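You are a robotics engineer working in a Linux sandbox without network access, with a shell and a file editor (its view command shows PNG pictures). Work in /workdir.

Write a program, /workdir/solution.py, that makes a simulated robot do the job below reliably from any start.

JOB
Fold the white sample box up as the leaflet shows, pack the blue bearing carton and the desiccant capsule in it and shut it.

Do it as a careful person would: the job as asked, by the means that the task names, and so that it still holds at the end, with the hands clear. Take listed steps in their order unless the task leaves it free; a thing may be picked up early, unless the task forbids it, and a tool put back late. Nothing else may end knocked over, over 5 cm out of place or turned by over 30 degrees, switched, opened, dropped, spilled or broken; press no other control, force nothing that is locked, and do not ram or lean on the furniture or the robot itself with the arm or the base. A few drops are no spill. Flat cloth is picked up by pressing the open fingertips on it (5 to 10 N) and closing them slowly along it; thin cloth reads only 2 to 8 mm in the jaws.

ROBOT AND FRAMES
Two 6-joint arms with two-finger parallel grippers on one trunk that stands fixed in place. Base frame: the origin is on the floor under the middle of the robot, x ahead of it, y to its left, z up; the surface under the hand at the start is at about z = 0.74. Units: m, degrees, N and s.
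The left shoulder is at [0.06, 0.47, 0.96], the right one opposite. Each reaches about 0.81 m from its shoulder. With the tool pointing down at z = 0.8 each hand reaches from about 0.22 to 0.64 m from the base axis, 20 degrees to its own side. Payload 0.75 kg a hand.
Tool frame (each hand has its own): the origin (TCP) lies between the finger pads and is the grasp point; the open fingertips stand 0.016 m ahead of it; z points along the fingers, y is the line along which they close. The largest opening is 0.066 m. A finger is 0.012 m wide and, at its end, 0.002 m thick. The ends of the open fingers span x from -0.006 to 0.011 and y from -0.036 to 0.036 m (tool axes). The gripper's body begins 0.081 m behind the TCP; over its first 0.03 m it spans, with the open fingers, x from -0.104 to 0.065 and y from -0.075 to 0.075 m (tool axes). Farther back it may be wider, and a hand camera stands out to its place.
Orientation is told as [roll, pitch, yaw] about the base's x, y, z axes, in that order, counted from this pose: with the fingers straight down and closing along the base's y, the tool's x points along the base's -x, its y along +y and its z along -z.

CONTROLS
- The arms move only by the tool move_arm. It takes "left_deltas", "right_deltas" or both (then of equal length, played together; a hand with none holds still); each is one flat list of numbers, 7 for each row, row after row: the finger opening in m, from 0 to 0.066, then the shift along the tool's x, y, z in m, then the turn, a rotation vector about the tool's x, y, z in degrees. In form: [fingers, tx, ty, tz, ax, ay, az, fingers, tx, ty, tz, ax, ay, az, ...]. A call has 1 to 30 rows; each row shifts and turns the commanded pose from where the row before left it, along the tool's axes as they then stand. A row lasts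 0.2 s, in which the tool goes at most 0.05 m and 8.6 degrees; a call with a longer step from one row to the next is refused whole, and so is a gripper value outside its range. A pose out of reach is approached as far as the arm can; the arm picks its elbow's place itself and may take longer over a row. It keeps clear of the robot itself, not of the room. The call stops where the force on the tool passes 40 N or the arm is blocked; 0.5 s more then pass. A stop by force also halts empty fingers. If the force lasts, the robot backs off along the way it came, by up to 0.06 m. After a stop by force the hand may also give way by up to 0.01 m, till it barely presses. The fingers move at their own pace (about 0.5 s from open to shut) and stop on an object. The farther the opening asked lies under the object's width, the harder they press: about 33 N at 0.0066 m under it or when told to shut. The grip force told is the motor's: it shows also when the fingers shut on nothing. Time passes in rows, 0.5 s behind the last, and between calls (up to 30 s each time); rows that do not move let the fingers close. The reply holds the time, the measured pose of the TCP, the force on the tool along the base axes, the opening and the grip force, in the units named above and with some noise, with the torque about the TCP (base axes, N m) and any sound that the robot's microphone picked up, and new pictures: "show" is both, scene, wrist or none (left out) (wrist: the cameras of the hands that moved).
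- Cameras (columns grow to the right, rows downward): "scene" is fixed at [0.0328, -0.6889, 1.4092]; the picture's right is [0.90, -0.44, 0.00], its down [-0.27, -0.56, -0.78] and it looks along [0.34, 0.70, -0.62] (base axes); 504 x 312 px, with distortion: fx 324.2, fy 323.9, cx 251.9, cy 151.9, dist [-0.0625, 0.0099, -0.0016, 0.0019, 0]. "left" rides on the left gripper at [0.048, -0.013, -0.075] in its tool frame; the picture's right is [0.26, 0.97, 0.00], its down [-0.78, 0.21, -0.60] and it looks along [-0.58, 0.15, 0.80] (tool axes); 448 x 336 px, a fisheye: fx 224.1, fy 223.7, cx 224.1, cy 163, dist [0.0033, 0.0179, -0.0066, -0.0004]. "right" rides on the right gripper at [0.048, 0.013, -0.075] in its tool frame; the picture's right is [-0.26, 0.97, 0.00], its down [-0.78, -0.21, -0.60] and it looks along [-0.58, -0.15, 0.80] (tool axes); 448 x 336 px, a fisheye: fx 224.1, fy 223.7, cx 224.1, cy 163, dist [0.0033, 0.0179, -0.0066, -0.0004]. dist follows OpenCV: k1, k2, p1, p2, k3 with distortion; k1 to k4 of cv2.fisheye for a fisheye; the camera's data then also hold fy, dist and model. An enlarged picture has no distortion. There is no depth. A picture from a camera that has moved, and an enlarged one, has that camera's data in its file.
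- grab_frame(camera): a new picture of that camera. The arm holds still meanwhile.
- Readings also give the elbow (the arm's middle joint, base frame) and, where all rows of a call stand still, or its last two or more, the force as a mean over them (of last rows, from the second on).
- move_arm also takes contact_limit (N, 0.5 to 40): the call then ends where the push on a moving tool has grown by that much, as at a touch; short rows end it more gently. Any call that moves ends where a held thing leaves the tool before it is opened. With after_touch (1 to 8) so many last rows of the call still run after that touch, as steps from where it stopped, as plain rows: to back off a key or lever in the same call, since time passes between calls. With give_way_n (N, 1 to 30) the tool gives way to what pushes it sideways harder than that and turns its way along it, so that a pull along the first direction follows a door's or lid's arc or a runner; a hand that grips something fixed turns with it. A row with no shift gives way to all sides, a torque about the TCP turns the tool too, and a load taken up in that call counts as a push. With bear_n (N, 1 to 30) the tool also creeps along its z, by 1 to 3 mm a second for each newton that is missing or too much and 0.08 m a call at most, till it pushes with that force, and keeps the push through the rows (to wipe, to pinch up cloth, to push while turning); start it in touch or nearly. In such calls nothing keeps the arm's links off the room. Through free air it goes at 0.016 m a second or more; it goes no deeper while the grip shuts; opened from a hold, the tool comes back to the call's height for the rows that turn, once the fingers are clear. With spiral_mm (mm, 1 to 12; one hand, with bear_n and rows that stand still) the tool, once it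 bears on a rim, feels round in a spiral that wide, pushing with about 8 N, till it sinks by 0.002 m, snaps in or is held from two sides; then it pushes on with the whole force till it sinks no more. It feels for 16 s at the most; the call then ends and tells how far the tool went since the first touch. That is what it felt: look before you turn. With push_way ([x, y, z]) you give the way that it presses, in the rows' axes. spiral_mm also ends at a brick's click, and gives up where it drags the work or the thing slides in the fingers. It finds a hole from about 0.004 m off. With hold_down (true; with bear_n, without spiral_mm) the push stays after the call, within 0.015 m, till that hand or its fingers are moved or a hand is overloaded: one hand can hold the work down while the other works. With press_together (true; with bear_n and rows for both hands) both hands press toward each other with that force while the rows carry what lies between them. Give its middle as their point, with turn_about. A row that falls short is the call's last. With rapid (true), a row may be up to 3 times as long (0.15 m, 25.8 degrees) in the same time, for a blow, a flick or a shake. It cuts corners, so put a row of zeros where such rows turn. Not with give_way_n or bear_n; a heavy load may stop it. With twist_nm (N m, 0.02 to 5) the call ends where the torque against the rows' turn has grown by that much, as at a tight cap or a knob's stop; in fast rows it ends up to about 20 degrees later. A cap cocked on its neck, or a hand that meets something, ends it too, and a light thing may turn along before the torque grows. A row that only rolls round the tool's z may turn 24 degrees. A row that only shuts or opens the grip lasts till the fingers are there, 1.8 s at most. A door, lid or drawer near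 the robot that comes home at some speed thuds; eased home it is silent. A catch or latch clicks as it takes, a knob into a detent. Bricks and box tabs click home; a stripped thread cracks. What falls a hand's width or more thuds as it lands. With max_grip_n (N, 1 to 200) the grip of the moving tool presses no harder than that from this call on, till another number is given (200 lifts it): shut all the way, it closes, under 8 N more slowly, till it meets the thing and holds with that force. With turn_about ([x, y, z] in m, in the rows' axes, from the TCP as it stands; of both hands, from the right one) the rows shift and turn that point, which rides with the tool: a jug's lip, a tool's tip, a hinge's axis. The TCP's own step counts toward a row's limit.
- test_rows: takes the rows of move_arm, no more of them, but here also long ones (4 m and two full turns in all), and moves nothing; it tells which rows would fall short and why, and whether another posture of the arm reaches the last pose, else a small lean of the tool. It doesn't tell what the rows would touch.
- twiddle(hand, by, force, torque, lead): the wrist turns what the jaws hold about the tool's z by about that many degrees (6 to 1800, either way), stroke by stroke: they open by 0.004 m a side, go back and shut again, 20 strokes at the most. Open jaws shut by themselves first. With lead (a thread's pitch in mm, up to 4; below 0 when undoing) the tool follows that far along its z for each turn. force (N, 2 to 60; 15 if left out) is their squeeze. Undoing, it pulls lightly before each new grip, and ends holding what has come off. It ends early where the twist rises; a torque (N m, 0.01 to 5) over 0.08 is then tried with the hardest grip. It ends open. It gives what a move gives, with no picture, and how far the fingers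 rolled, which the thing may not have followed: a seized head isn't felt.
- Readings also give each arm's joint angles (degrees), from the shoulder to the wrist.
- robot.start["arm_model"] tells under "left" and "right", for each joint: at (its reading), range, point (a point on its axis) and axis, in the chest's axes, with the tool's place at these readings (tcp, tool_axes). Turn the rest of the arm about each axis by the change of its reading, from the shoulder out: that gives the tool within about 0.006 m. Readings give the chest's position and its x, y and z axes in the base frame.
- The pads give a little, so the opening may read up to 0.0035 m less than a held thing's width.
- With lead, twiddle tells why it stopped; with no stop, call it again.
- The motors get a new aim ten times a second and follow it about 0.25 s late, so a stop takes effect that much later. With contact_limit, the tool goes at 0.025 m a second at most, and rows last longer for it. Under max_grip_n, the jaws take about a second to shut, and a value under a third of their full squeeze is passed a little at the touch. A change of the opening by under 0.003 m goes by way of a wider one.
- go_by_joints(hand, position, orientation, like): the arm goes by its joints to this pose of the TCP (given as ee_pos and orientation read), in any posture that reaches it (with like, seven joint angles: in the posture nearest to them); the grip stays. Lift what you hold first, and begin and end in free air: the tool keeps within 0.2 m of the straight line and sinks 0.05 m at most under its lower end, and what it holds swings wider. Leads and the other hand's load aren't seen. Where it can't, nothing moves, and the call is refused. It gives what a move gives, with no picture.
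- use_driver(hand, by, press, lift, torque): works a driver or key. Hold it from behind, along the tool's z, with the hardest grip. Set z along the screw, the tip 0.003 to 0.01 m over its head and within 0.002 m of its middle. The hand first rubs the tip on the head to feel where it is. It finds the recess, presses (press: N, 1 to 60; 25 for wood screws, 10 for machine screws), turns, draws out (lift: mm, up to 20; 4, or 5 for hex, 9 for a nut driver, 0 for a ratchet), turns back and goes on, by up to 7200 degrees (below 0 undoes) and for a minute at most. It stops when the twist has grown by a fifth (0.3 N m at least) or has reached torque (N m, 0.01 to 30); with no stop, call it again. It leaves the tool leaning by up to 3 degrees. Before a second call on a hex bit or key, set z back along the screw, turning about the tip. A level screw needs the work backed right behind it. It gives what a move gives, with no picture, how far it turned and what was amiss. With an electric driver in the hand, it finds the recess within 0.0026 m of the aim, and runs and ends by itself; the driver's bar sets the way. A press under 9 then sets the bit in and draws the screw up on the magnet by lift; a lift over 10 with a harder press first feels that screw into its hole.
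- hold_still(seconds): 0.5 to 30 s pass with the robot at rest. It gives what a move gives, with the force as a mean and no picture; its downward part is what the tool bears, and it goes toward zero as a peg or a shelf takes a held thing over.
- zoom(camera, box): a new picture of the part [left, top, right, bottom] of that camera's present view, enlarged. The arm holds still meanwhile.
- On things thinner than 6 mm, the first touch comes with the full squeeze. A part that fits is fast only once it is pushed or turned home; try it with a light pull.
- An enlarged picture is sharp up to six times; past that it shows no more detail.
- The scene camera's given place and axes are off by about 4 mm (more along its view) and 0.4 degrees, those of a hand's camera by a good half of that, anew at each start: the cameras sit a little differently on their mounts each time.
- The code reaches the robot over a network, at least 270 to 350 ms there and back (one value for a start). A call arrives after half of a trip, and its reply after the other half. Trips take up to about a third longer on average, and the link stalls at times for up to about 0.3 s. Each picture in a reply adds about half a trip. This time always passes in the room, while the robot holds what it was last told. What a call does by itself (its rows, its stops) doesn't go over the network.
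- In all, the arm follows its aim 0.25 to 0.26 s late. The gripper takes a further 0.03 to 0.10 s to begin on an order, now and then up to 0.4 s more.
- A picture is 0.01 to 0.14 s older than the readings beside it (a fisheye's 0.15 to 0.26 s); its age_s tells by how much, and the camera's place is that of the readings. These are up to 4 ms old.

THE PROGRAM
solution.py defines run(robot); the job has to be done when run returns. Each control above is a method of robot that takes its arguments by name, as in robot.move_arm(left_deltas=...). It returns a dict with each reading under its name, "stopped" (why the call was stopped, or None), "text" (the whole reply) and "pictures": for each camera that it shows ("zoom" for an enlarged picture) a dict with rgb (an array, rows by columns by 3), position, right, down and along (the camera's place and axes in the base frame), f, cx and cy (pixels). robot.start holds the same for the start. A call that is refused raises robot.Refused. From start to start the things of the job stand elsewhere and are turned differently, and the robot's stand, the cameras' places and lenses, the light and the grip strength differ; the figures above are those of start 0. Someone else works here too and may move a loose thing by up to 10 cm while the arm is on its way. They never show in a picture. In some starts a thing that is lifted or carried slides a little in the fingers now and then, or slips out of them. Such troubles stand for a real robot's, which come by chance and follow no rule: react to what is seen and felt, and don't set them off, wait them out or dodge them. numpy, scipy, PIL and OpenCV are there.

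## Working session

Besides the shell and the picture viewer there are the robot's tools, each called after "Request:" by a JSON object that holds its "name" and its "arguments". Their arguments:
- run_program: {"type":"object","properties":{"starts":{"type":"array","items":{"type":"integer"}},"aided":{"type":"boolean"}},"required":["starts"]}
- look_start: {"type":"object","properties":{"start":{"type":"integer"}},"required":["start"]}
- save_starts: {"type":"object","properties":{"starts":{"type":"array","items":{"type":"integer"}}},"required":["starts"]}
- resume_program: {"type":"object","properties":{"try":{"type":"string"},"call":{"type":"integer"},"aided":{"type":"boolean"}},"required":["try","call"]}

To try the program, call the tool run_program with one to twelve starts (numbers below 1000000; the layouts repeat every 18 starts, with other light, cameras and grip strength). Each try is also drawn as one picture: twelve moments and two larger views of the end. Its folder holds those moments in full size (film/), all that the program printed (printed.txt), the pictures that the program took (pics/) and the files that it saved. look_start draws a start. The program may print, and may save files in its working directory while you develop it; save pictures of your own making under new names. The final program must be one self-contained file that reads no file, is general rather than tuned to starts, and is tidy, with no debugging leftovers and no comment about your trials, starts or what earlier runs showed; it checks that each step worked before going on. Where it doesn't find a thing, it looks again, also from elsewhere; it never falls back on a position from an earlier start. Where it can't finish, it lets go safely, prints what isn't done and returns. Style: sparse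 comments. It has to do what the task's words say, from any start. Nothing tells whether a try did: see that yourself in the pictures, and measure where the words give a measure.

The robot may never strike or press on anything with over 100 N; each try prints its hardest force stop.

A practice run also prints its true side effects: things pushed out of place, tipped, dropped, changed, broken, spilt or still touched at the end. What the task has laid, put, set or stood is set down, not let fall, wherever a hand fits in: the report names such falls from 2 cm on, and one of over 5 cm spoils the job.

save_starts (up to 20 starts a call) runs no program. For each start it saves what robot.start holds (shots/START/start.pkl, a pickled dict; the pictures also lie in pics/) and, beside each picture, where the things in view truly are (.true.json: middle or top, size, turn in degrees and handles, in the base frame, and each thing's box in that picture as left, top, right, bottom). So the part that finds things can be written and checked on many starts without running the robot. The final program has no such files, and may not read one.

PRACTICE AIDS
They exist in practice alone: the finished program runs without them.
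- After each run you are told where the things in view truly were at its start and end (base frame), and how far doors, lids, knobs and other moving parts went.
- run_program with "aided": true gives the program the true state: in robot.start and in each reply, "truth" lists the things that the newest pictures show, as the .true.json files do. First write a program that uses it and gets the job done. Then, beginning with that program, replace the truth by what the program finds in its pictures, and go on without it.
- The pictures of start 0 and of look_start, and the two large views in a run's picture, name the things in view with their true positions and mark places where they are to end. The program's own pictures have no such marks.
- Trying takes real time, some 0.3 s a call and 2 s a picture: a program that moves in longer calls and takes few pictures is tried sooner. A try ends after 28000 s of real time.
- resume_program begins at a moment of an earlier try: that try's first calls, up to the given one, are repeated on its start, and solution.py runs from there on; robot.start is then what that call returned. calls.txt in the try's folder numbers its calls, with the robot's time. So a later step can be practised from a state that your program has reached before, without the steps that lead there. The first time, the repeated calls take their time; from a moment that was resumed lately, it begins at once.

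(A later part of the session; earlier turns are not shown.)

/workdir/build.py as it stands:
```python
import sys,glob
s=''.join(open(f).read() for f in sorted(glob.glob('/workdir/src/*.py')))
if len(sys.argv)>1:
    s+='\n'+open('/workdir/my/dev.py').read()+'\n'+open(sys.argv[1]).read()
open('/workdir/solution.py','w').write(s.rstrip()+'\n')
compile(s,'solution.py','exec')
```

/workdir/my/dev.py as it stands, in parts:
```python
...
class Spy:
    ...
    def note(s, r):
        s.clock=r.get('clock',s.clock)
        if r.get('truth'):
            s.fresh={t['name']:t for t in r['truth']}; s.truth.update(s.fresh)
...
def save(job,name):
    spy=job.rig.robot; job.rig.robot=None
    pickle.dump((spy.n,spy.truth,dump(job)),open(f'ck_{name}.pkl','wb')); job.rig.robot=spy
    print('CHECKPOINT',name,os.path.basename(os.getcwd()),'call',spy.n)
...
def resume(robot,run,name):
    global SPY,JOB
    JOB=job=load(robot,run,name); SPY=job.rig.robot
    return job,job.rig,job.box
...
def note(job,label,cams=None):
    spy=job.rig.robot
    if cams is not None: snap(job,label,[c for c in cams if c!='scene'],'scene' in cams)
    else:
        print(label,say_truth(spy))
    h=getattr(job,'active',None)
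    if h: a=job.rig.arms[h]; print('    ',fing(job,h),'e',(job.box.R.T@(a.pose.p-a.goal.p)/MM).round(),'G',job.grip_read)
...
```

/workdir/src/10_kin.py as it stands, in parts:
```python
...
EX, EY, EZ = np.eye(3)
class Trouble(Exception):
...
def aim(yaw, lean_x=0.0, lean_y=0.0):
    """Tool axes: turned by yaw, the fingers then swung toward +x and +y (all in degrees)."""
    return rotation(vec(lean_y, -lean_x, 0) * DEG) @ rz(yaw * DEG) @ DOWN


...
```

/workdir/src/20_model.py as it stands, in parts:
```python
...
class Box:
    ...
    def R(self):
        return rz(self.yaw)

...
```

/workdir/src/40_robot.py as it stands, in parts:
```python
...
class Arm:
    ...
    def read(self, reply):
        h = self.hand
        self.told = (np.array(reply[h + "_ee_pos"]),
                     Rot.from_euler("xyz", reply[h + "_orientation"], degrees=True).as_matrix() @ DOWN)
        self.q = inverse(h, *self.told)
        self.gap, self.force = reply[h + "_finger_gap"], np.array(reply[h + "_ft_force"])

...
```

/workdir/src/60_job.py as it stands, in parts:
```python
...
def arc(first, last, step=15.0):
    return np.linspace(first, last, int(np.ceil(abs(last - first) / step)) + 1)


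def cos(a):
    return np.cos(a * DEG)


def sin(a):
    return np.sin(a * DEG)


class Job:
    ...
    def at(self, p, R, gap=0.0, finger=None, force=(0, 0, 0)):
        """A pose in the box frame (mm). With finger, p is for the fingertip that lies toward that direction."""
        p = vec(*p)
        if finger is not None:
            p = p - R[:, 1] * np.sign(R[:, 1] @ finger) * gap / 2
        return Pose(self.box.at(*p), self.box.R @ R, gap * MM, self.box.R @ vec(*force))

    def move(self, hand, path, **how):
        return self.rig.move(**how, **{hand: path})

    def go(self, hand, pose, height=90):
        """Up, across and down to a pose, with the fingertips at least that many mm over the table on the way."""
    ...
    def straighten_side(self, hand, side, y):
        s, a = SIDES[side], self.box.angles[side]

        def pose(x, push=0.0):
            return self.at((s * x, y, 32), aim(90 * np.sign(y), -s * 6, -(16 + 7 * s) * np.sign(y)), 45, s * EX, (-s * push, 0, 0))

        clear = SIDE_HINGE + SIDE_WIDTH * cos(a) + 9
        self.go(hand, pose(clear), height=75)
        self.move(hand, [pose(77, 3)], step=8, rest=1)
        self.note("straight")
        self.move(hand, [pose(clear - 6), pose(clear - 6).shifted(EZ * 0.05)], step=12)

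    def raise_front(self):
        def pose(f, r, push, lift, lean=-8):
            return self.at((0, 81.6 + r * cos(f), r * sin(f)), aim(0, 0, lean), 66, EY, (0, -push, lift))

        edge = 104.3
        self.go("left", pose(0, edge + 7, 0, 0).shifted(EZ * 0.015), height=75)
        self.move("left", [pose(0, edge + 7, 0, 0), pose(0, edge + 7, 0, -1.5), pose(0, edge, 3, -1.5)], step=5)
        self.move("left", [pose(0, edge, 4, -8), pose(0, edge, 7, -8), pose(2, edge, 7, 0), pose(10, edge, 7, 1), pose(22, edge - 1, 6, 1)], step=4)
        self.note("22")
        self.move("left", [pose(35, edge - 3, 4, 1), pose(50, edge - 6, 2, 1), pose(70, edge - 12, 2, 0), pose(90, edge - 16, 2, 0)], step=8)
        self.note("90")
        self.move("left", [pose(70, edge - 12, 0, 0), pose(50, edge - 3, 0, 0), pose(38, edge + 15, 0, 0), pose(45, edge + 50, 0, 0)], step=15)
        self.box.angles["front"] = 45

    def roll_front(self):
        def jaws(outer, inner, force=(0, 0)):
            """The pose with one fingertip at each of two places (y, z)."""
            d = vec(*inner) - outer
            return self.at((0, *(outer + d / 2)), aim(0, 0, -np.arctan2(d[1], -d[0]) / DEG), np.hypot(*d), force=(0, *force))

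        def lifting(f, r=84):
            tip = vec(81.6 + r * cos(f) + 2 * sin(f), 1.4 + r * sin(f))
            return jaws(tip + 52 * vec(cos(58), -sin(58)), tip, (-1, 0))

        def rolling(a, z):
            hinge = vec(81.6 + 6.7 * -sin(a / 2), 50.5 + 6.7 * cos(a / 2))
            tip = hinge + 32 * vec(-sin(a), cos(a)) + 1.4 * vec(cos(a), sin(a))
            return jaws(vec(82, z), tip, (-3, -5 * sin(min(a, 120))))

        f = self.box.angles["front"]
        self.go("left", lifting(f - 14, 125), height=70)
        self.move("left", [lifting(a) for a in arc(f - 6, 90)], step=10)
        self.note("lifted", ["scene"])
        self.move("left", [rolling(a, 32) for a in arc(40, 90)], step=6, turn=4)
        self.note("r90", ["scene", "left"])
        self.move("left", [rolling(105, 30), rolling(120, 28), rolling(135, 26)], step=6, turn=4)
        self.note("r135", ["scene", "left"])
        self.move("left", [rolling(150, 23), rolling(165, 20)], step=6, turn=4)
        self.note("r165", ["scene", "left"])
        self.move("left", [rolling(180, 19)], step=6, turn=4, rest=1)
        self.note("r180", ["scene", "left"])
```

Request:
{"name": "resume_program", "arguments": {"try": "042_start3", "call": 80, "aided": true}}

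```text
start 3: the program ran to its end; ended at 239 s after 13 calls; force stops 1, the hardest at 46 N; side effects: sample box is still touched; picture: runs/043_start3/film.png
truly, at the start (base frame, m): white sample box middle [0.365, -0.04, 0.741], turned -171.0 degrees; blue bearing carton middle [0.42, 0.308, 0.75], turned -102.0 degrees; white sample box inside top [0.365, -0.042, 0.743], turned -171.0 degrees; desiccant capsule middle [0.245, 0.352, 0.75], turned 86.0 degrees; white sample box right side middle [0.265, -0.056, 0.741], turned to -0.0 degrees (shut 90.0, open 0.0); white sample box front wall middle [0.347, 0.065, 0.741], turned to -0.0 degrees (shut 90.0, open 0.0); white sample box left side middle [0.464, -0.023, 0.741], turned to -0.0 degrees (shut 90.0, open 0.0); white sample box wall top middle [0.343, 0.092, 0.741], turned to -0.0 degrees (shut 90.0, open 0.0); white sample box back wall middle [0.382, -0.145, 0.741], turned to -0.0 degrees (shut 90.0, open 0.0); white sample box right front ear middle [0.247, 0.05, 0.741], turned to -0.0 degrees (shut 90.0, open 0.0); white sample box right back ear middle [0.282, -0.161, 0.741], turned to 0.0 degrees (shut 90.0, open 0.0); white sample box inner wall middle [0.338, 0.12, 0.741], turned to 0.0 degrees (shut 90.0, open 0.0); white sample box left front ear middle [0.447, 0.083, 0.741], turned to -0.0 degrees (shut 90.0, open 0.0); white sample box left back ear middle [0.482, -0.128, 0.741], turned to 0.0 degrees (shut 90.0, open 0.0); white sample box lid middle [0.399, -0.244, 0.741], turned to 0.0 degrees (shut 90.0, open 0.0); white sample box right lid wing middle [0.309, -0.262, 0.741], turned to 0.0 degrees (shut 90.0, open 0.0)
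truly, at the end (base frame, m): white sample box middle [0.343, -0.076, 0.741], turned -179.0 degrees; blue bearing carton middle [0.42, 0.308, 0.75], turned -102.0 degrees; white sample box inside top [0.343, -0.078, 0.743], turned -179.0 degrees; desiccant capsule middle [0.245, 0.352, 0.75], turned 86.0 degrees; white sample box back wall middle [0.344, -0.183, 0.742], turned to 0.2 degrees (shut 90.0, open 0.0); white sample box inner wall middle [0.341, 0.085, 0.748], turned to 0.6 degrees (shut 90.0, open 0.0); white sample box wall top middle [0.341, 0.058, 0.742], turned to 11.6 degrees (shut 90.0, open 0.0); white sample box left side middle [0.428, -0.075, 0.765], turned to 69.6 degrees (shut 90.0, open 0.0); white sample box left back ear middle [0.43, -0.181, 0.764], turned to -1.3 degrees (shut 90.0, open 0.0); white sample box right back ear middle [0.256, -0.183, 0.763], turned to 0.3 degrees (shut 90.0, open 0.0); white sample box right side middle [0.255, -0.077, 0.763], turned to 61.9 degrees (shut 90.0, open 0.0); white sample box front wall middle [0.342, 0.03, 0.742], turned to 0.1 degrees (shut 90.0, open 0.0); white sample box right front ear middle [0.28, 0.003, 0.777], turned to 85.9 degrees (shut 90.0, open 0.0); white sample box left front ear middle [0.401, 0.011, 0.774], turned to 73.8 degrees (shut 90.0, open 0.0); white sample box lid middle [0.345, -0.284, 0.742], turned to -0.2 degrees (shut 90.0, open 0.0); white sample box left lid wing middle [0.436, -0.286, 0.742], turned to 0.2 degrees (shut 90.0, open 0.0)
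truly, parts that move: white sample box right side turns from 90 (shut) to 0 (open) degrees: -0 at the start, -0 to 92 on the way, 61.9 at the end; white sample box front wall turns from 90 (shut) to 0 (open) degrees: -0 at the start, -0 to 2.3 on the way, 0.1 at the end; white sample box left side turns from 90 (shut) to 0 (open) degrees: -0 at the start, -0 to 92.1 on the way, 69.6 at the end; white sample box wall top turns from 90 (shut) to 0 (open) degrees: -0 at the start, -0 to 34.6 on the way, 11.6 at the end; white sample box back wall turns from 90 (shut) to 0 (open) degrees: -0 at the start, -0 to 0.3 on the way, 0.2 at the end; white sample box right front ear turns from 90 (shut) to 0 (open) degrees: -0 at the start, -0 to 164.6 on the way, 85.9 at the end; white sample box right back ear turns from 90 (shut) to 0 (open) degrees: 0 at the start, 0 to 0.3 on the way, 0.3 at the end; white sample box inner wall turns from 90 (shut) to 0 (open) degrees: 0 at the start, 0 to 15.7 on the way, 0.6 at the end
straight [82|207s] box 0.345 -0.076 z0.741 -0.6 tilt0 far=60 fFE=81 fBE=-1 near=92 nFE=86
     l+[-75.   48.6  32.5] -[-29.2  48.   38.2] lean[ 6.9 -8.8] g46.1 F[-12.  17.   6.] e [3. 0. 1.] G 2.7
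near [83|209s] box 0.345 -0.076 z0.741 -0.6 tilt0 far=60 fFE=81 fBE=-1 near=62 nFE=86
     l+[-108.5   50.3   79.2] -[-63.6  50.6  83.8] lean[ 5.8 -8.6] g45.2 F[-0. -0. -7.] e [-0.  2. -3.] G 0.0
straight [85|214s] box 0.343 -0.075 z0.741 0.6 tilt0 far=92 fFE=74 fBE=-1 near=62 nFE=86
     l+[28.3 46.8 34.7] -[74.1 45.7 29.4] lean[ -6.6 -23.6] g46.1 F[ 19. -17.  -7.] e [-3. -2. -2.] G 2.8
far [86|217s] box 0.342 -0.075 z0.741 0.6 tilt0 far=70 fFE=74 fBE=-1 near=62 nFE=86
     l+[58.7 48.2 83.8] -[103.6  47.5  79.1] lean[ -5.8 -22.8] g45.1 F[ 2. -3. -6.] e [-0. -1. -3.] G 0.1
22 [89|227s] box 0.343 -0.076 z0.741 0.6 tilt0 F=2 T=35 I=16 far=70 fFE=74 fBE=-1 near=62 nFE=86
     l+[ -1.2 165.1  44.2] -[ -0.1 100.3  57. ] lean[  0.3 -11.1] g66.0 F[ 2.  6. -6.] e [ -1. -12.   7.] G 0.1
90 [90|231s] box 0.343 -0.076 z0.741 0.6 tilt0 T=12 far=70 fFE=74 fBE=-1 near=62 nFE=86
     l+[-8.3 76.  90.1] -[ -8.8  10.8 100.5] lean[-0.5 -9.1] g66.0 F[-9. 16. -1.] e [-9. -6.  2.] G 0.0
front [92|234s] box 0.343 -0.076 z0.741 0.6 tilt0 T=12 far=70 fFE=74 fBE=-1 near=62 nFE=86
     l+[  0.1 189.9 109.6] -[  0.1 124.5 119. ] lean[-0.3 -8.2] g66.0 F[  9. -11.  -4.] e [ 0. -1.  1.] G 0.1
CHECKPOINT front 043_start3 call 92
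move:579 < move:625 < _mv:900 < go:634 < roll_front:760 < experiment:924 < run:864 Trouble('stopped in row 18 (left hand): the force on the tool passed its limit at 46 N (the readings are from after the stop); the commanded pose is now the measured one')
```

```bash
cd /workdir; cat runs/043_start3/log.txt | cut -c1-230
```

```text
straighten_side>go [81|205s] box 0.344 -0.076 z0.741 -0.6 tilt0 far=60 fFE=81 fBE=-1 near=54 nFE=86 |l*[-92 48 35] e[-1 -1 0] g45 F[-1 -2 5] |r [ -0 -43  3] e[1 2 0] g0 F[-1 1 20] 
straighten_side [82|207s] box 0.345 -0.076 z0.741 -0.6 tilt0 far=60 fFE=81 fBE=-1 near=92 nFE=86 |l*[-52 48 35] e[3 0 1] g46 F[-12 17  6] |r [ -0 -43  3] e[1 2 0] g0 F[-1 1 19] 
straighten_side [83|209s] box 0.345 -0.076 z0.741 -0.6 tilt0 far=60 fFE=81 fBE=-1 near=62 nFE=86 |l*[-86 50 81] e[-0 2 -3] g45 F[-0 -0 -7] |r [ -0 -43  3] e[1 2 0] g0 F[-1 0 21] 
straighten_side>go [84|212s] box 0.345 -0.076 z0.741 -0.6 tilt0 far=60 fFE=78 fBE=-1 near=62 nFE=86 |l*[88 51 29] e[ 0 2 -6] g45 F[-13 14  4] |r [ -1 -43  3] e[1 2 0] g0 F[-1 1 20] 
straighten_side [85|214s] box 0.343 -0.075 z0.741 0.6 tilt0 far=92 fFE=74 fBE=-1 near=62 nFE=86 |l*[51 46 32] e[-3 -2 -2] g46 F[ 19 -17 -7] |r [ -2 -42  3] e[-0 3 0] g0 F[-2 1 21] 
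straighten_side [86|217s] box 0.342 -0.075 z0.741 0.6 tilt0 far=70 fFE=74 fBE=-1 near=62 nFE=86 |l*[81 48 81] e[-0 -1 -3] g45 F[ 2 -3 -6] |r [ -2 -42  3] e[-0 3 0] g0 F[-1 1 20] 
raise_front>go [87|221s] box 0.342 -0.075 z0.741 0.6 tilt0 far=70 fFE=74 fBE=-1 near=62 nFE=86 |l*[ -1 159 19] e[-1 -2 -0] g66 F[-0 -0 4] |r [ -0 -43  3] e[-0 3 0] g0 F[-1 1 21] 
raise_front [88|223s] box 0.342 -0.075 z0.741 0.6 tilt0 far=70 fFE=74 fBE=-1 near=62 nFE=86 |l*[ -1 152  5] e[-1 -1 1] g66 F[-8 16 5] |r [ -0 -43  3] e[-0 3 0] g0 F[-1 1 20] 
raise_front [89|227s] box 0.343 -0.076 z0.741 0.6 tilt0 F=2 T=35 I=16 far=70 fFE=74 fBE=-1 near=62 nFE=86 |l*[ -1 133 51] e[ -1 -12  7] g66 F[ 2 6 -6] |r [ 0 -44  3] e[0 2 0] g0 F[-3 -0 22] 
raise_front [90|231s] box 0.343 -0.076 z0.741 0.6 tilt0 T=12 far=70 fFE=74 fBE=-1 near=62 nFE=86 |l*[-9 43 95] e[-9 -6 2] g66 F[-9 16 -1] |r [ 0 -44  3] e[0 2 0] g0 F[-1 -0 22] 
raise_front [91|234s] box 0.343 -0.076 z0.741 0.6 tilt0 T=12 far=70 fFE=74 fBE=-1 near=62 nFE=86 |l*[ 0 157 114] e[ 0 -1 1] g66 F[ 9 -11 -4] |r [ 0 -44  3] e[0 2 0] g0 F[-1 0 21] 
roll_front>go [93|239s] box 0.343 -0.076 z0.741 0.6 tilt0 T=12 far=70 fFE=74 fBE=-1 near=62 nFE=86 |l*[ 3 214 24] e[ 3 -2 74] g51 F[0 4 2] |r [ -1 -43  3] e[0 2 0] g0 F[-2 -2 3] stopped in row 18 (left hand): the force on the tool
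```

View /workdir/my/sheet.png

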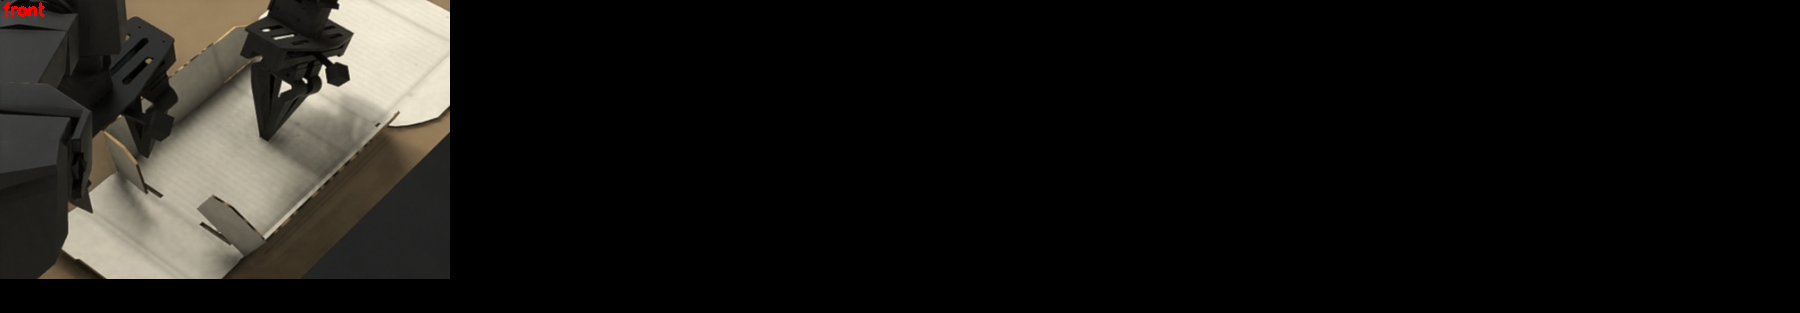

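```bash
cd /workdir; python3 - <<'E'
s=open('src/60_job.py').read()
i=s.index('    def raise_front'); j=s.index('    def roll_front')
s=s[:i]+'''    def prise_front(self):
        """Hooks the inner wall's edge and bends it up a little, so that a finger fits under it."""
        def pose(y, z, push=0.0, lift=0.0):
            return self.at((0, 185.9 + y, z), aim(0, 0, -8), 66, EY, (0, -push, lift))

        self.go("left", pose(7, 15), height=75)
        self.move("left", [pose(7, 0), pose(7, 0, 0, -1.5), pose(0, 0, 3, -1.5)], step=5)
        self.move("left", [pose(0, 0, 4, -8), pose(0, 0, 7, -8), pose(0, 3, 7), pose(-2, 17, 7, 1), pose(-8, 32, 5, 1)], step=4)
        self.note("prised")
        self.move("left", [pose(5, 25), pose(25, 20)], step=8)

    def raise_front(self):
        def pose(f, r, push=0.0, lift=0.0):
            return self.at((0, 81.6 + r * cos(f), r * sin(f)), aim(0, 0, -43), 66, EY, (0, -push, lift))

        self.go("left", pose(6, 125), height=25)
        self.move("left", [pose(0, 120), pose(0, 115, 0, -2), pose(0, 68, 3, -2)], step=6)
        self.note("under")
        self.move("left", [pose(f, 68, 2 * sin(f), 2 * cos(f)) for f in arc(10, 92)], step=8)
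        self.note("90")
        self.move("left", [pose(60, 72), pose(35, 85), pose(20, 125), pose(30, 140)], step=15)
        self.box.angles["front"] = 45

'''+s[j:]
s=s.replace('''        f = self.box.angles["front"]
        self.go("left", lifting(f - 14, 125), height=70)
        self.move("left", [lifting(a) for a in arc(f - 6, 90)], step=10)''','''        self.go("left", lifting(28, 130), height=40)
        self.move("left", [lifting(a) for a in arc(42, 90)], step=10)''')
s=s.replace('[pose(77, 3)]','[pose(81, 2)]')
s=s.replace('''            p = p - R[:, 1] * np.sign(R[:, 1] @ finger) * gap / 2
''','''            p = p - R[:, 1] * np.sign(R[:, 1] @ finger) * gap / 2
        if p[2] - abs(R[2, 1]) * gap / 2 < -2:
            raise Trouble("a fingertip would be under the table")
''')
open('src/60_job.py','w').write(s)
E
cat > my/e2.py <<'E'
def experiment(robot):
    job,rig,box=resume(robot,'042','ears'); job.look()
    for side in ('near','far'):
        job.straighten_side('left',side,35); job.look()
    job.prise_front(); job.look()
    job.raise_front(); job.note('front',['scene']); job.look()
    save(job,'front')
    job.roll_front()
    save(job,'roll')
E
python3 build.py my/e2.py; LIM=15 LX=.4925 python3 my/mock.py 3
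```

```text
  ! _mv:910<go:636<straighten_side:727 joint=5(left q2)
  ! _mv:910<straighten_side:728 joint=7(left q2)
  ! _mv:910<straighten_side:730 joint=6(left q2)
  ! _mv:910<go:636<prise_front:737 joint=10(left q2)
CHECKPOINT front mock call 94
  ! _mv:910<roll_front:771 box=13(l:root+ b:inner)
  ! _mv:910<roll_front:773 box=-11(l:root+ b:inner)
  ! _mv:910<roll_front:775 box=12(l:root+ b:inner)
CHECKPOINT roll mock call 100
clock 55
```

Request:
{"name": "resume_program", "arguments": {"try": "042_start3", "call": 80, "aided": true}}

```text
start 3: the program ran to its end; ended at 234 s after 12 calls; force stops 1, the hardest at 40 N; side effects: sample box is still touched; sample box inner is still touched; picture: runs/044_start3/film.png
truly, at the start (base frame, m): white sample box middle [0.365, -0.04, 0.741], turned -171.0 degrees; blue bearing carton middle [0.42, 0.308, 0.75], turned -102.0 degrees; white sample box inside top [0.365, -0.042, 0.743], turned -171.0 degrees; desiccant capsule middle [0.245, 0.352, 0.75], turned 86.0 degrees; white sample box right side middle [0.265, -0.056, 0.741], turned to -0.0 degrees (shut 90.0, open 0.0); white sample box front wall middle [0.347, 0.065, 0.741], turned to -0.0 degrees (shut 90.0, open 0.0); white sample box left side middle [0.464, -0.023, 0.741], turned to -0.0 degrees (shut 90.0, open 0.0); white sample box wall top middle [0.343, 0.092, 0.741], turned to -0.0 degrees (shut 90.0, open 0.0); white sample box back wall middle [0.382, -0.145, 0.741], turned to -0.0 degrees (shut 90.0, open 0.0); white sample box right front ear middle [0.247, 0.05, 0.741], turned to -0.0 degrees (shut 90.0, open 0.0); white sample box right back ear middle [0.282, -0.161, 0.741], turned to 0.0 degrees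 (shut 90.0, open 0.0); white sample box inner wall middle [0.338, 0.12, 0.741], turned to 0.0 degrees (shut 90.0, open 0.0); white sample box left front ear middle [0.447, 0.083, 0.741], turned to -0.0 degrees (shut 90.0, open 0.0); white sample box left back ear middle [0.482, -0.128, 0.741], turned to 0.0 degrees (shut 90.0, open 0.0); white sample box lid middle [0.399, -0.244, 0.741], turned to 0.0 degrees (shut 90.0, open 0.0); white sample box right lid wing middle [0.309, -0.262, 0.741], turned to 0.0 degrees (shut 90.0, open 0.0)
truly, at the end (base frame, m): white sample box middle [0.346, -0.078, 0.741], turned 179.0 degrees; blue bearing carton middle [0.42, 0.308, 0.75], turned -102.0 degrees; white sample box inside top [0.346, -0.08, 0.743], turned 179.0 degrees; desiccant capsule middle [0.245, 0.352, 0.75], turned 86.0 degrees; white sample box inner wall middle [0.348, 0.083, 0.75], turned to 1.6 degrees (shut 90.0, open 0.0); white sample box wall top middle [0.348, 0.056, 0.745], turned to 5.6 degrees (shut 90.0, open 0.0); white sample box back wall middle [0.344, -0.185, 0.742], turned to 0.2 degrees (shut 90.0, open 0.0); white sample box front wall middle [0.347, 0.028, 0.743], turned to 3.3 degrees (shut 90.0, open 0.0); white sample box left front ear middle [0.405, 0.003, 0.775], turned to 81.2 degrees (shut 90.0, open 0.0); white sample box left side middle [0.431, -0.08, 0.765], turned to 69.6 degrees (shut 90.0, open 0.0); white sample box left back ear middle [0.43, -0.185, 0.764], turned to -1.3 degrees (shut 90.0, open 0.0); white sample box right side middle [0.258, -0.077, 0.763], turned to 61.9 degrees (shut 90.0, open 0.0); white sample box right back ear middle [0.256, -0.183, 0.763], turned to 0.3 degrees (shut 90.0, open 0.0);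 white sample box right front ear middle [0.285, 0.003, 0.777], turned to 85.9 degrees (shut 90.0, open 0.0); white sample box lid middle [0.342, -0.286, 0.742], turned to -0.3 degrees (shut 90.0, open 0.0); white sample box left lid wing middle [0.433, -0.29, 0.742], turned to 0.2 degrees (shut 90.0, open 0.0)
truly, parts that move: white sample box right side turns from 90 (shut) to 0 (open) degrees: -0 at the start, -0 to 90.6 on the way, 61.9 at the end; white sample box front wall turns from 90 (shut) to 0 (open) degrees: -0 at the start, -0 to 3.8 on the way, 3.3 at the end; white sample box left side turns from 90 (shut) to 0 (open) degrees: -0 at the start, -0 to 92 on the way, 69.6 at the end; white sample box wall top turns from 90 (shut) to 0 (open) degrees: -0 at the start, -0 to 17.6 on the way, 5.6 at the end; white sample box back wall turns from 90 (shut) to 0 (open) degrees: -0 at the start, -0 to 0.3 on the way, 0.2 at the end; white sample box right front ear turns from 90 (shut) to 0 (open) degrees: -0 at the start, -0 to 86 on the way, 85.9 at the end; white sample box right back ear turns from 90 (shut) to 0 (open) degrees: 0 at the start, 0 to 0.3 on the way, 0.3 at the end; white sample box inner wall turns from 90 (shut) to 0 (open) degrees: 0 at the start, -0.9 to 14.7 on the way, 1.6 at the end
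straight [82|207s] box 0.345 -0.076 z0.741 -0.6 tilt0 far=60 fFE=81 fBE=-1 near=91 nFE=86
     l+[-76.3  35.4  32.5] -[-31.1  35.4  37.9] lean[ 6.7 -8.9] g45.5 F[-8. 14.  3.] e [5. 0. 1.] G 1.3
straight [85|214s] box 0.344 -0.076 z0.741 -0.6 tilt0 far=92 fFE=81 fBE=-1 near=62 nFE=86
     l+[31.6 31.8 34.3] -[77.1 30.6 29.1] lean[ -6.6 -23.4] g45.8 F[ 20. -20.  -8.] e [-4. -4. -3.] G 2.2
prised [89|226s] box 0.346 -0.078 z0.741 -0.6 tilt0 F=4 T=18 I=15 far=70 fFE=81 fBE=-1 near=62 nFE=86
     l+[ -1.1 174.   33.8] -[  0.7 109.   44.8] lean[-0.6 -9.7] g66.0 F[-1. 11. -4.] e [-0. -4.  3.] G 0.3
move:579 < move:627 < _mv:910 < raise_front:748 < experiment:933 < run:874 Trouble('stopped in row 11 (left hand): the force on the tool passed its limit at 40 N (the readings are from after the stop); the commanded pose is now the measured one')
```

```bash
cd /workdir; cat > my/log.sh <<'E'
#!/bin/bash
# compact log of the newest (or given) run
d=${2:-$(ls -d runs/* | tail -1)}
tail -${1:-30} $d/log.txt | sed -E 's/ z0\.74[0-3]//; s/ tilt0//; s/ [fn]BE=-?[01]\?? / /g; s/ [fn]BE=-?[01]\?? / /g; s/\[ +/[/g; s/  +/ /g; s/ \|[lr] \[[^|]*F\[([^]]*)\]/ |(\1)/' | cut -c1-210
E
chmod +x my/log.sh; my/log.sh 17
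```

```text
straighten_side>go [81|205s] box 0.344 -0.076 -0.6 far=60 fFE=81 near=54 nFE=86 |l*[-93 35 34] e[-1 -0 -0] g45 F[-0 0 4] |(-1 0 20) 
straighten_side [82|207s] box 0.345 -0.076 -0.6 far=60 fFE=81 near=91 nFE=86 |l*[-54 35 35] e[5 0 1] g46 F[-8 14 3] |(-1 1 20) 
straighten_side [83|209s] box 0.345 -0.076 -0.6 far=60 fFE=81 near=62 nFE=86 |l*[-85 37 82] e[1 1 -2] g45 F[0 -0 -8] |(-1 1 21) 
straighten_side>go [84|212s] box 0.345 -0.076 -0.6 far=60 fFE=81 near=62 nFE=86 |l*[88 38 29] e[1 2 -5] g45 F[-14 15 4] |(-1 2 21) 
straighten_side [85|214s] box 0.344 -0.076 -0.6 far=92 fFE=81 near=62 nFE=86 |l*[54 31 32] e[-4 -4 -3] g46 F[20 -20 -8] |(-2 0 21) 
straighten_side [86|216s] box 0.344 -0.076 -0.6 far=70 fFE=81 near=62 nFE=86 |l*[82 34 81] e[-0 -1 -4] g45 F[2 -1 -8] |(-0 1 21) 
prise_front>go [87|220s] box 0.344 -0.076 -0.6 far=70 fFE=81 near=62 nFE=86 |l*[-0 158 21] e[-0 -3 1] g66 F[2 -1 5] |(-1 0 21) 
prise_front [88|222s] box 0.344 -0.076 -0.6 far=70 fFE=81 near=62 nFE=86 |l*[-3 152 5] e[-3 -1 1] g66 F[-9 16 6] |(-0 0 22) 
prise_front [89|226s] box 0.346 -0.078 -0.6 F=4 T=18 I=15 far=70 fFE=81 near=62 nFE=86 |l*[-0 141 39] e[-0 -4 3] g66 F[-1 11 -4] |(-1 -2 24) 
prise_front [90|228s] box 0.346 -0.078 -0.6 T=2 far=70 fFE=81 near=62 nFE=86 |l*[1 176 25] e[1 -2 0] g66 F[9 -12 -6] |(-1 -1 22) 
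raise_front>go [91|231s] box 0.346 -0.078 -0.6 T=2 far=70 fFE=81 near=62 nFE=86 |l*[3 179 38] e[3 -3 2] g66 F[8 -6 -9] |(-2 -2 23) 
raise_front [92|234s] box 0.346 -0.078 -1.1 F=3 T=6 I=2 far=70 fFE=81 near=62 nFE=86 |l*[11 149 24] e[11 24 1] g66 F[2 -4 -1] |(-1 -2 2) stopped in row 11 (left hand): the force on the tool passed its limit at 
```

View /workdir/my/sheet.png

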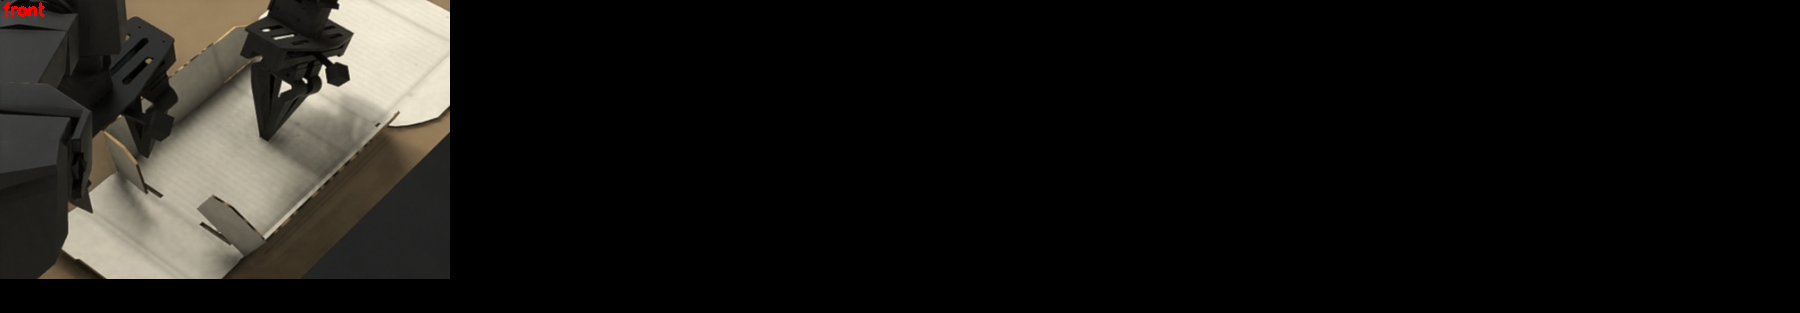

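```bash
cd /workdir; python3 - <<'E'
s=open('src/60_job.py').read()
i=s.index('    def prise_front'); j=s.index('    def roll_front')
s=s[:i]+'''    def raise_front(self):
        """Hooks the inner wall's edge, bends it up till it lies on the finger, and swings the front wall upright."""
        def pose(y, z, push=0.0, lift=0.0):
            return self.at((0, 185.9 + y, z), aim(0, 0, -10), 66, EY, (0, -push, lift))

        def swung(a, r, force=0.0):
            return pose(r * cos(a) - 104.3, 1.4 + r * sin(a), force * sin(a), force * cos(a))

        self.go("left", pose(7, 15), height=75)
        self.move("left", [pose(7, 0), pose(7, 0, 0, -1.5), pose(0, 0, 3, -1.5)], step=5)
        self.move("left", [pose(0, 0, 4, -8), pose(0, 0, 7, -8), pose(0, 3, 7), pose(-2, 15, 7, 1), pose(-8, 23, 6, 1),
                           pose(-26, 26, 4)], step=4)
        self.note("prised")
        self.move("left", [swung(a, 76, 3) for a in arc(30, 60)], step=8)
        self.note("60")
        self.move("left", [swung(a, 74, 3) for a in arc(75, 105)], step=8)
        self.note("105")
        self.move("left", [swung(80, 78), swung(55, 82), swung(35, 105), swung(35, 140)], step=15)
        self.box.angles["front"] = 45

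'''+s[j:]
open('src/60_job.py','w').write(s)
E
cat > my/e2.py <<'E'
def experiment(robot):
    job,rig,box=resume(robot,'042','ears'); job.look()
    for side in ('near','far'):
        job.straighten_side('left',side,35); job.look()
    save(job,'straight')
    job.raise_front(); job.note('front',['scene']); job.look()
    save(job,'front')
    job.roll_front()
    save(job,'roll')
E
sed -i '/self.note("straight")/d' src/60_job.py
python3 build.py my/e2.py; LIM=15 LX=.4925 python3 my/mock.py 3
```

```text
  ! _mv:906<go:636<straighten_side:727 joint=5(left q2)
  ! _mv:906<straighten_side:728 joint=7(left q2)
  ! _mv:906<straighten_side:729 joint=6(left q2)
CHECKPOINT straight mock call 86
  ! _mv:906<go:636<raise_front:739 joint=10(left q2)
  ! _mv:906<raise_front:746 hands=13(l:f- r:rail)
CHECKPOINT front mock call 92
  ! _mv:906<roll_front:767 box=13(l:root+ b:inner)
  ! _mv:906<roll_front:769 box=-11(l:root+ b:inner)
  ! _mv:906<roll_front:771 box=12(l:root+ b:inner)
CHECKPOINT roll mock call 98
clock 50
```

Request:
{"name": "resume_program", "arguments": {"try": "042_start3", "call": 80, "aided": true}}

```text
start 3: the program ran to its end; ended at 257 s after 28 calls; force stops 0; side effects: sample box is still touched; picture: runs/045_start3/film.png
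truly, at the start (base frame, m): white sample box middle [0.365, -0.04, 0.741], turned -171.0 degrees; blue bearing carton middle [0.42, 0.308, 0.75], turned -102.0 degrees; white sample box inside top [0.365, -0.042, 0.743], turned -171.0 degrees; desiccant capsule middle [0.245, 0.352, 0.75], turned 86.0 degrees; white sample box right side middle [0.265, -0.056, 0.741], turned to -0.0 degrees (shut 90.0, open 0.0); white sample box front wall middle [0.347, 0.065, 0.741], turned to -0.0 degrees (shut 90.0, open 0.0); white sample box left side middle [0.464, -0.023, 0.741], turned to -0.0 degrees (shut 90.0, open 0.0); white sample box wall top middle [0.343, 0.092, 0.741], turned to -0.0 degrees (shut 90.0, open 0.0); white sample box back wall middle [0.382, -0.145, 0.741], turned to -0.0 degrees (shut 90.0, open 0.0); white sample box right front ear middle [0.247, 0.05, 0.741], turned to -0.0 degrees (shut 90.0, open 0.0); white sample box right back ear middle [0.282, -0.161, 0.741], turned to 0.0 degrees (shut 90.0, open 0.0); white sample box inner wall middle [0.338, 0.12, 0.741], turned to 0.0 degrees (shut 90.0, open 0.0); white sample box left front ear middle [0.447, 0.083, 0.741], turned to -0.0 degrees (shut 90.0, open 0.0); white sample box left back ear middle [0.482, -0.128, 0.741], turned to 0.0 degrees (shut 90.0, open 0.0); white sample box lid middle [0.399, -0.244, 0.741], turned to 0.0 degrees (shut 90.0, open 0.0); white sample box right lid wing middle [0.309, -0.262, 0.741], turned to 0.0 degrees (shut 90.0, open 0.0)
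truly, at the end (base frame, m): white sample box middle [0.35, -0.081, 0.741], turned 177.0 degrees; blue bearing carton middle [0.42, 0.308, 0.75], turned -102.0 degrees; white sample box inside top [0.349, -0.083, 0.743], turned 177.0 degrees; desiccant capsule middle [0.245, 0.352, 0.75], turned 86.0 degrees; white sample box front wall middle [0.354, 0.025, 0.744], turned to 5.8 degrees (shut 90.0, open 0.0); white sample box right front ear middle [0.291, 0.002, 0.777], turned to 85.8 degrees (shut 90.0, open 0.0); white sample box back wall middle [0.345, -0.187, 0.742], turned to 0.3 degrees (shut 90.0, open 0.0); white sample box left front ear middle [0.411, -0.001, 0.775], turned to 81.4 degrees (shut 90.0, open 0.0); white sample box wall top middle [0.356, 0.052, 0.747], turned to 1.4 degrees (shut 90.0, open 0.0); white sample box inner wall middle [0.356, 0.059, 0.771], turned to 74.7 degrees (shut 90.0, open 0.0); white sample box left side middle [0.435, -0.085, 0.765], turned to 69.5 degrees (shut 90.0, open 0.0); white sample box left back ear middle [0.43, -0.191, 0.764], turned to -1.3 degrees (shut 90.0, open 0.0); white sample box right side middle [0.262, -0.077, 0.763], turned to 61.9 degrees (shut 90.0, open 0.0); white sample box right back ear middle [0.257, -0.183, 0.763], turned to 0.3 degrees (shut 90.0, open 0.0); white sample box lid middle [0.34, -0.288, 0.742], turned to -0.4 degrees (shut 90.0, open 0.0); white sample box left lid wing middle [0.431, -0.296, 0.742], turned to 0.2 degrees (shut 90.0, open 0.0)
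truly, parts that move: white sample box right side turns from 90 (shut) to 0 (open) degrees: -0 at the start, -0 to 91.9 on the way, 61.9 at the end; white sample box front wall turns from 90 (shut) to 0 (open) degrees: -0 at the start, -0.1 to 24.9 on the way, 5.8 at the end; white sample box left side turns from 90 (shut) to 0 (open) degrees: -0 at the start, -0 to 92 on the way, 69.5 at the end; white sample box wall top turns from 90 (shut) to 0 (open) degrees: -0 at the start, -0.6 to 13.9 on the way, 1.4 at the end; white sample box back wall turns from 90 (shut) to 0 (open) degrees: -0 at the start, -0 to 0.3 on the way, 0.3 at the end; white sample box right front ear turns from 90 (shut) to 0 (open) degrees: -0 at the start, -0 to 86 on the way, 85.8 at the end; white sample box right back ear turns from 90 (shut) to 0 (open) degrees: 0 at the start, 0 to 0.3 on the way, 0.3 at the end; white sample box inner wall turns from 90 (shut) to 0 (open) degrees: 0 at the start, 0 to 105.9 on the way, 74.7 at the end
CHECKPOINT straight 045_start3 call 86
prised [89|227s] box 0.348 -0.081 z0.741 -2.3 tilt0 T=14 I=17 far=70 fFE=81 fBE=-1 near=62 nFE=86
     l+[  6.3 173.9  26.3] -[  8.8 108.8  37.3] lean[-0.7 -9.6] g66.1 F[-13.  32.  11.] e [ 8. 14.  0.] G 0.4
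60 [90|230s] box 0.349 -0.082 z0.741 -2.9 tilt0 I=27 far=70 fFE=81 fBE=-1 near=62 nFE=86
     l+[ -8.5 108.4  73.5] -[-8.9 43.8 87.1] lean[ -0.3 -11.9] g66.0 F[-9. 13.  2.] e [ -9. -11.   7.] G 0.1
105 [91|232s] box 0.349 -0.082 z0.741 -2.9 tilt0 I=27 far=70 fFE=81 fBE=-1 near=62 nFE=86
     l+[-11.   50.4  73.8] -[-11.6 -14.2  87.1] lean[ -0.6 -11.7] g66.0 F[-11.  18.   2.] e [-11. -12.   2.] G 0.1
front [93|235s] box 0.349 -0.082 z0.741 -2.9 tilt0 I=27 far=70 fFE=81 fBE=-1 near=62 nFE=86
     l+[ -2.7 195.   81.2] -[ -2.5 130.   92.9] lean[ -0.  -10.2] g66.0 F[  9. -11.  -6.] e [-3. -1. -0.] G 0.0
CHECKPOINT front 045_start3 call 93
lifted [96|243s] box 0.349 -0.082 z0.741 -2.9 tilt0 F=25 T=14 I=106 far=70 fFE=81 fBE=-1 near=62 nFE=86
     l+[  7.1 116.6  41.2] -[ 7.1 88.9 85.4] lean[  1.  -57.9] g52.1 F[-8. 11.  7.] e [ 7.  5. -0.] G 0.8
r90 [99|247s] box 0.349 -0.081 z0.741 -2.9 tilt0 F=6 T=1 I=75 far=70 fFE=81 fBE=-1 near=62 nFE=86
     l+[-11.2  80.8  24.9] -[-11.6  43.   49.7] lean[ -0.7 -33.2] g45.2 F[-8.  9.  4.] e [-11.  -2.  -7.] G 0.1
r135 [102|251s] box 0.349 -0.081 z0.741 -2.9 tilt0 F=6 T=1 I=75 far=70 fFE=81 fBE=-1 near=62 nFE=86
     l+[-11.8  75.   20.4] -[-11.9  44.5  26.4] lean[ -1.  -11.1] g31.1 F[-9. 14.  3.] e [-12.  -7.  -5.] G 0.0
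r165 [105|253s] box 0.350 -0.081 z0.741 -2.9 tilt0 F=6 T=1 I=75 far=70 fFE=81 fBE=-1 near=62 nFE=86
     l+[-12.   74.1  13.6] -[-12.   57.3  14.7] lean[-1.  -3.6] g16.8 F[-10.  16.   2.] e [-12.  -8.  -6.] G 0.0
r180 [108|255s] box 0.350 -0.081 z0.741 -2.9 tilt0 F=6 T=1 I=75 far=70 fFE=81 fBE=-1 near=62 nFE=86
     l+[-12.9  72.1  13.7] -[-12.9  64.2  13.4] lean[-1.   2.2] g7.9 F[-11.  18.   2.] e [-13. -10.  -5.] G 0.0
CHECKPOINT roll 045_start3 call 108
```

```bash
cd /workdir; my/log.sh 14
```

```text
straighten_side [85|214s] box 0.344 -0.076 -0.6 far=92 fFE=81 near=62 nFE=86 |l*[54 31 32] e[-4 -4 -2] g46 F[20 -20 -8] |(-2 0 21) 
straighten_side [86|216s] box 0.344 -0.076 -0.6 far=70 fFE=81 near=62 nFE=86 |l*[81 33 82] e[-0 -2 -2] g45 F[1 -1 -7] |(-0 1 21) 
raise_front>go [87|221s] box 0.344 -0.076 -0.6 far=70 fFE=81 near=62 nFE=86 |l*[1 158 22] e[1 -2 1] g66 F[2 -1 4] |(-1 -0 21) 
raise_front [88|223s] box 0.344 -0.076 -0.6 far=70 fFE=81 near=62 nFE=86 |l*[-2 153 6] e[-2 -1 1] g66 F[-10 17 7] |(-1 -0 22) 
raise_front [89|227s] box 0.348 -0.081 -2.3 T=14 I=17 far=70 fFE=81 near=62 nFE=86 |l*[8 141 32] e[8 14 0] g66 F[-13 32 11] |(-3 -6 27) 
raise_front [90|230s] box 0.349 -0.082 -2.9 I=27 far=70 fFE=81 near=62 nFE=86 |l*[-9 76 80] e[-9 -11 7] g66 F[-9 13 2] |(-2 -5 25) 
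raise_front [91|232s] box 0.349 -0.082 -2.9 I=27 far=70 fFE=81 near=62 nFE=86 |l*[-11 18 80] e[-11 -12 2] g66 F[-11 18 2] |(-2 -3 24) 
raise_front [92|235s] box 0.349 -0.082 -2.9 I=27 far=70 fFE=81 near=62 nFE=86 |l*[-3 163 87] e[-3 -1 -0] g66 F[9 -11 -6] |(-1 -5 24) 
roll_front>go [94|239s] box 0.349 -0.082 -2.9 I=27 far=70 fFE=81 near=62 nFE=86 |l*[2 206 44] e[2 -5 4] g52 F[2 -2 4] |(-2 -5 24) 
roll_front [95|243s] box 0.349 -0.081 -2.9 F=25 T=14 I=106 far=70 fFE=81 near=62 nFE=86 |l*[7 103 63] e[7 5 -0] g52 F[-8 11 7] |(-1 -4 24) 
roll_front [97|247s] box 0.349 -0.081 -2.9 F=6 T=1 I=75 far=70 fFE=81 near=62 nFE=86 |l*[-11 62 37] e[-11 -2 -7] g45 F[-8 9 4] |(-1 -4 23) 
roll_front [100|251s] box 0.349 -0.081 -2.9 F=6 T=1 I=75 far=70 fFE=81 near=62 nFE=86 |l*[-12 60 23] e[-12 -7 -5] g31 F[-9 14 3] |(-2 -3 24) 
roll_front [103|253s] box 0.350 -0.081 -2.9 F=6 T=1 I=75 far=70 fFE=81 near=62 nFE=86 |l*[-12 66 14] e[-12 -8 -6] g17 F[-10 16 2] |(-1 -3 24) 
roll_front [106|255s] box 0.350 -0.081 -2.9 F=6 T=1 I=75 far=70 fFE=81 near=62 nFE=86 |l*[-13 68 14] e[-13 -10 -5] g8 F[-11 18 2] |(-2 -4 24) 
```

View /workdir/my/sheet.png

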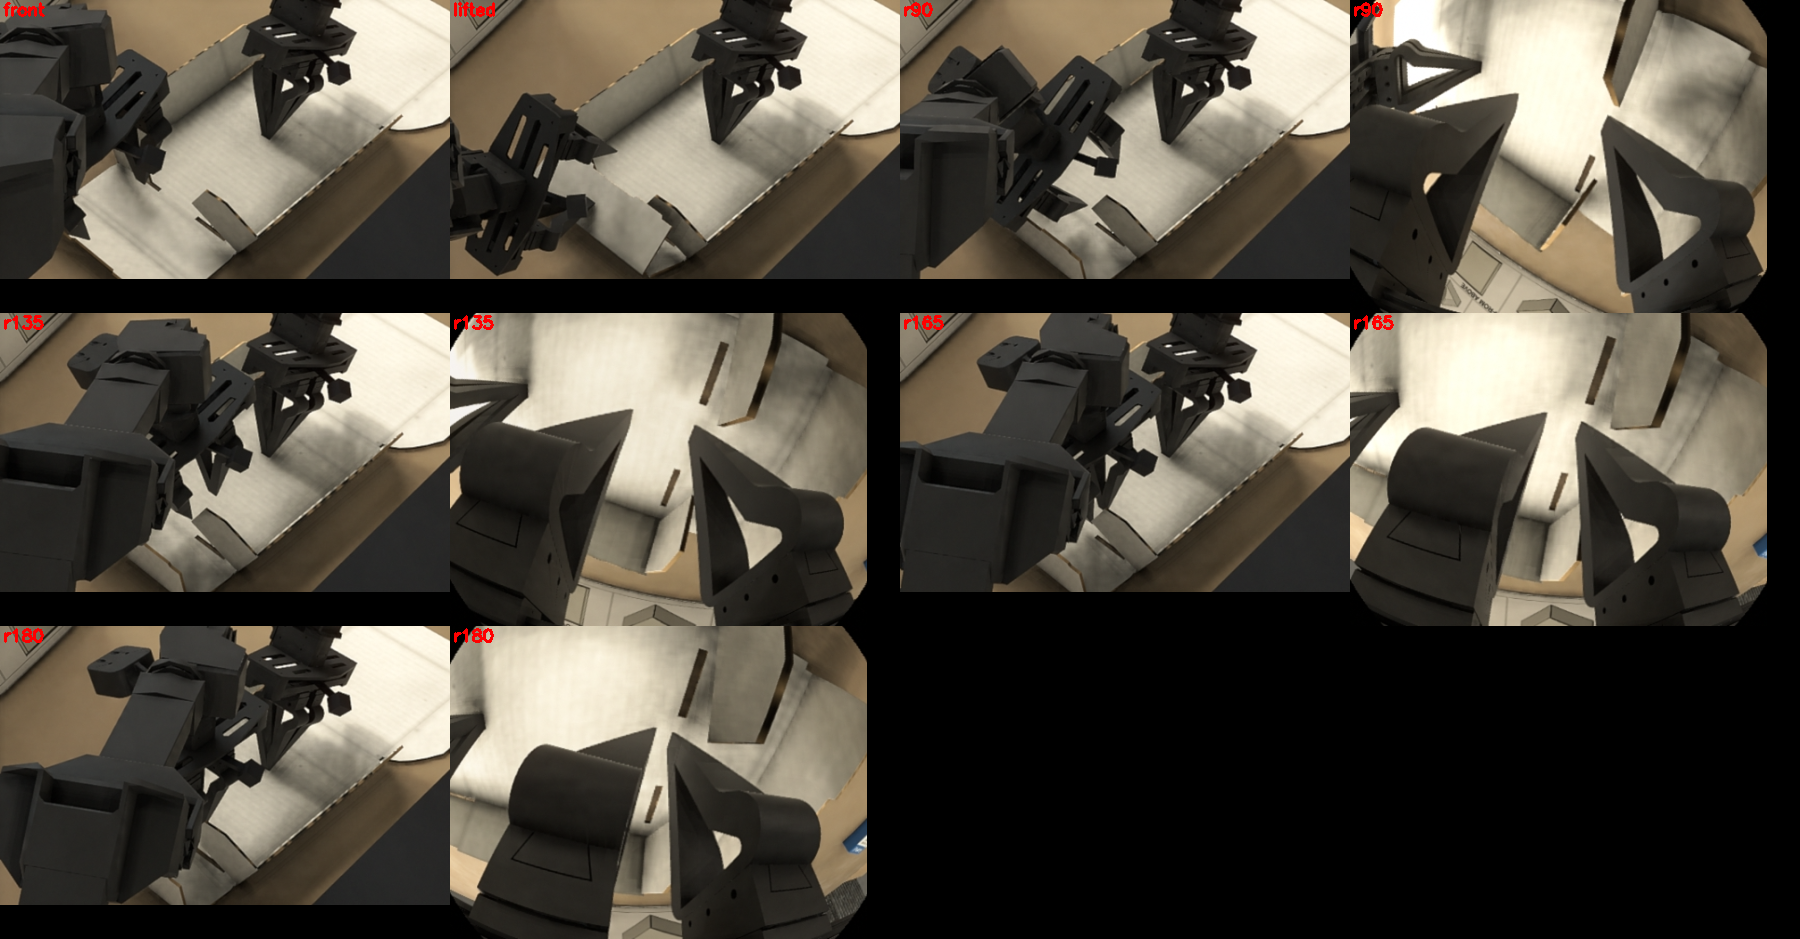

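```bash
cd /workdir; python3 - <<'E'
s=open('src/60_job.py').read()
i=s.index('    def raise_front'); j=s.index('    def roll_front')
s=s[:i]+'''    def prise_front(self):
        """Hooks the inner wall's edge and bends it up, so that it stays high enough for a finger to get under it."""
        def pose(y, z, push=0.0, lift=0.0):
            return self.at((0, 185.9 + y, z), aim(0, 0, -10), 66, EY, (0, -push, lift))

        self.go("left", pose(7, 15), height=75)
        self.move("left", [pose(7, 0), pose(7, 0, 0, -1.5), pose(0, 0, 3, -1.5)], step=5)
        self.move("left", [pose(0, 0, 4, -8), pose(0, 0, 7, -8), pose(0, 3, 7)] +
                  [pose(52 * cos(a) - 52, 52 * sin(a) - 1, 7 - a / 15, 1) for a in arc(15, 60)], step=4)
        self.note("prised")
        self.move("left", [pose(-5, 35), pose(25, 30)], step=8)

    def raise_front(self):
        def pose(y, z, push=0.0, lift=0.0):
            return self.at((0, y, z), aim(0, 0, -54), 66, EY, (0, -push, lift))

        def swung(f, r, force=0.0):
            return pose(81.6 + r * cos(f), 1.4 + r * sin(f), force * sin(f), force * cos(f))

        self.go("left", pose(212, 12), height=25)
        self.move("left", [pose(205, 2), pose(174, 2), pose(168, 11, 1, 1), pose(155, 20, 2, 1)], step=5)
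        self.note("under")
        self.move("left", [swung(f, 60, 2) for f in arc(28, 94)], step=8)
        self.note("90")
        self.move("left", [swung(60, 62), swung(35, 70), swung(18, 125), swung(25, 140)], step=15)
        self.box.angles["front"] = 45

'''+s[j:]
open('src/60_job.py','w').write(s)
E
cat > my/e2.py <<'E'
def experiment(robot):
    job,rig,box=resume(robot,'045','straight'); job.look()
    job.prise_front(); job.look(); save(job,'prised')
    job.raise_front(); job.note('front',['scene']); job.look()
    save(job,'front')
    if job.box.angles['front']<30: return
    job.roll_front()
    save(job,'roll')
E
python3 build.py my/e2.py; LIM=15 LX=.4925 python3 my/mock.py 3
```

```text
  ! _mv:913<go:636<prise_front:736 joint=10(left q2)
CHECKPOINT prised mock call 90
CHECKPOINT front mock call 94
  ! _mv:913<roll_front:774 box=13(l:root+ b:inner)
  ! _mv:913<roll_front:776 box=-11(l:root+ b:inner)
  ! _mv:913<roll_front:778 box=12(l:root+ b:inner)
CHECKPOINT roll mock call 100
clock 42
```

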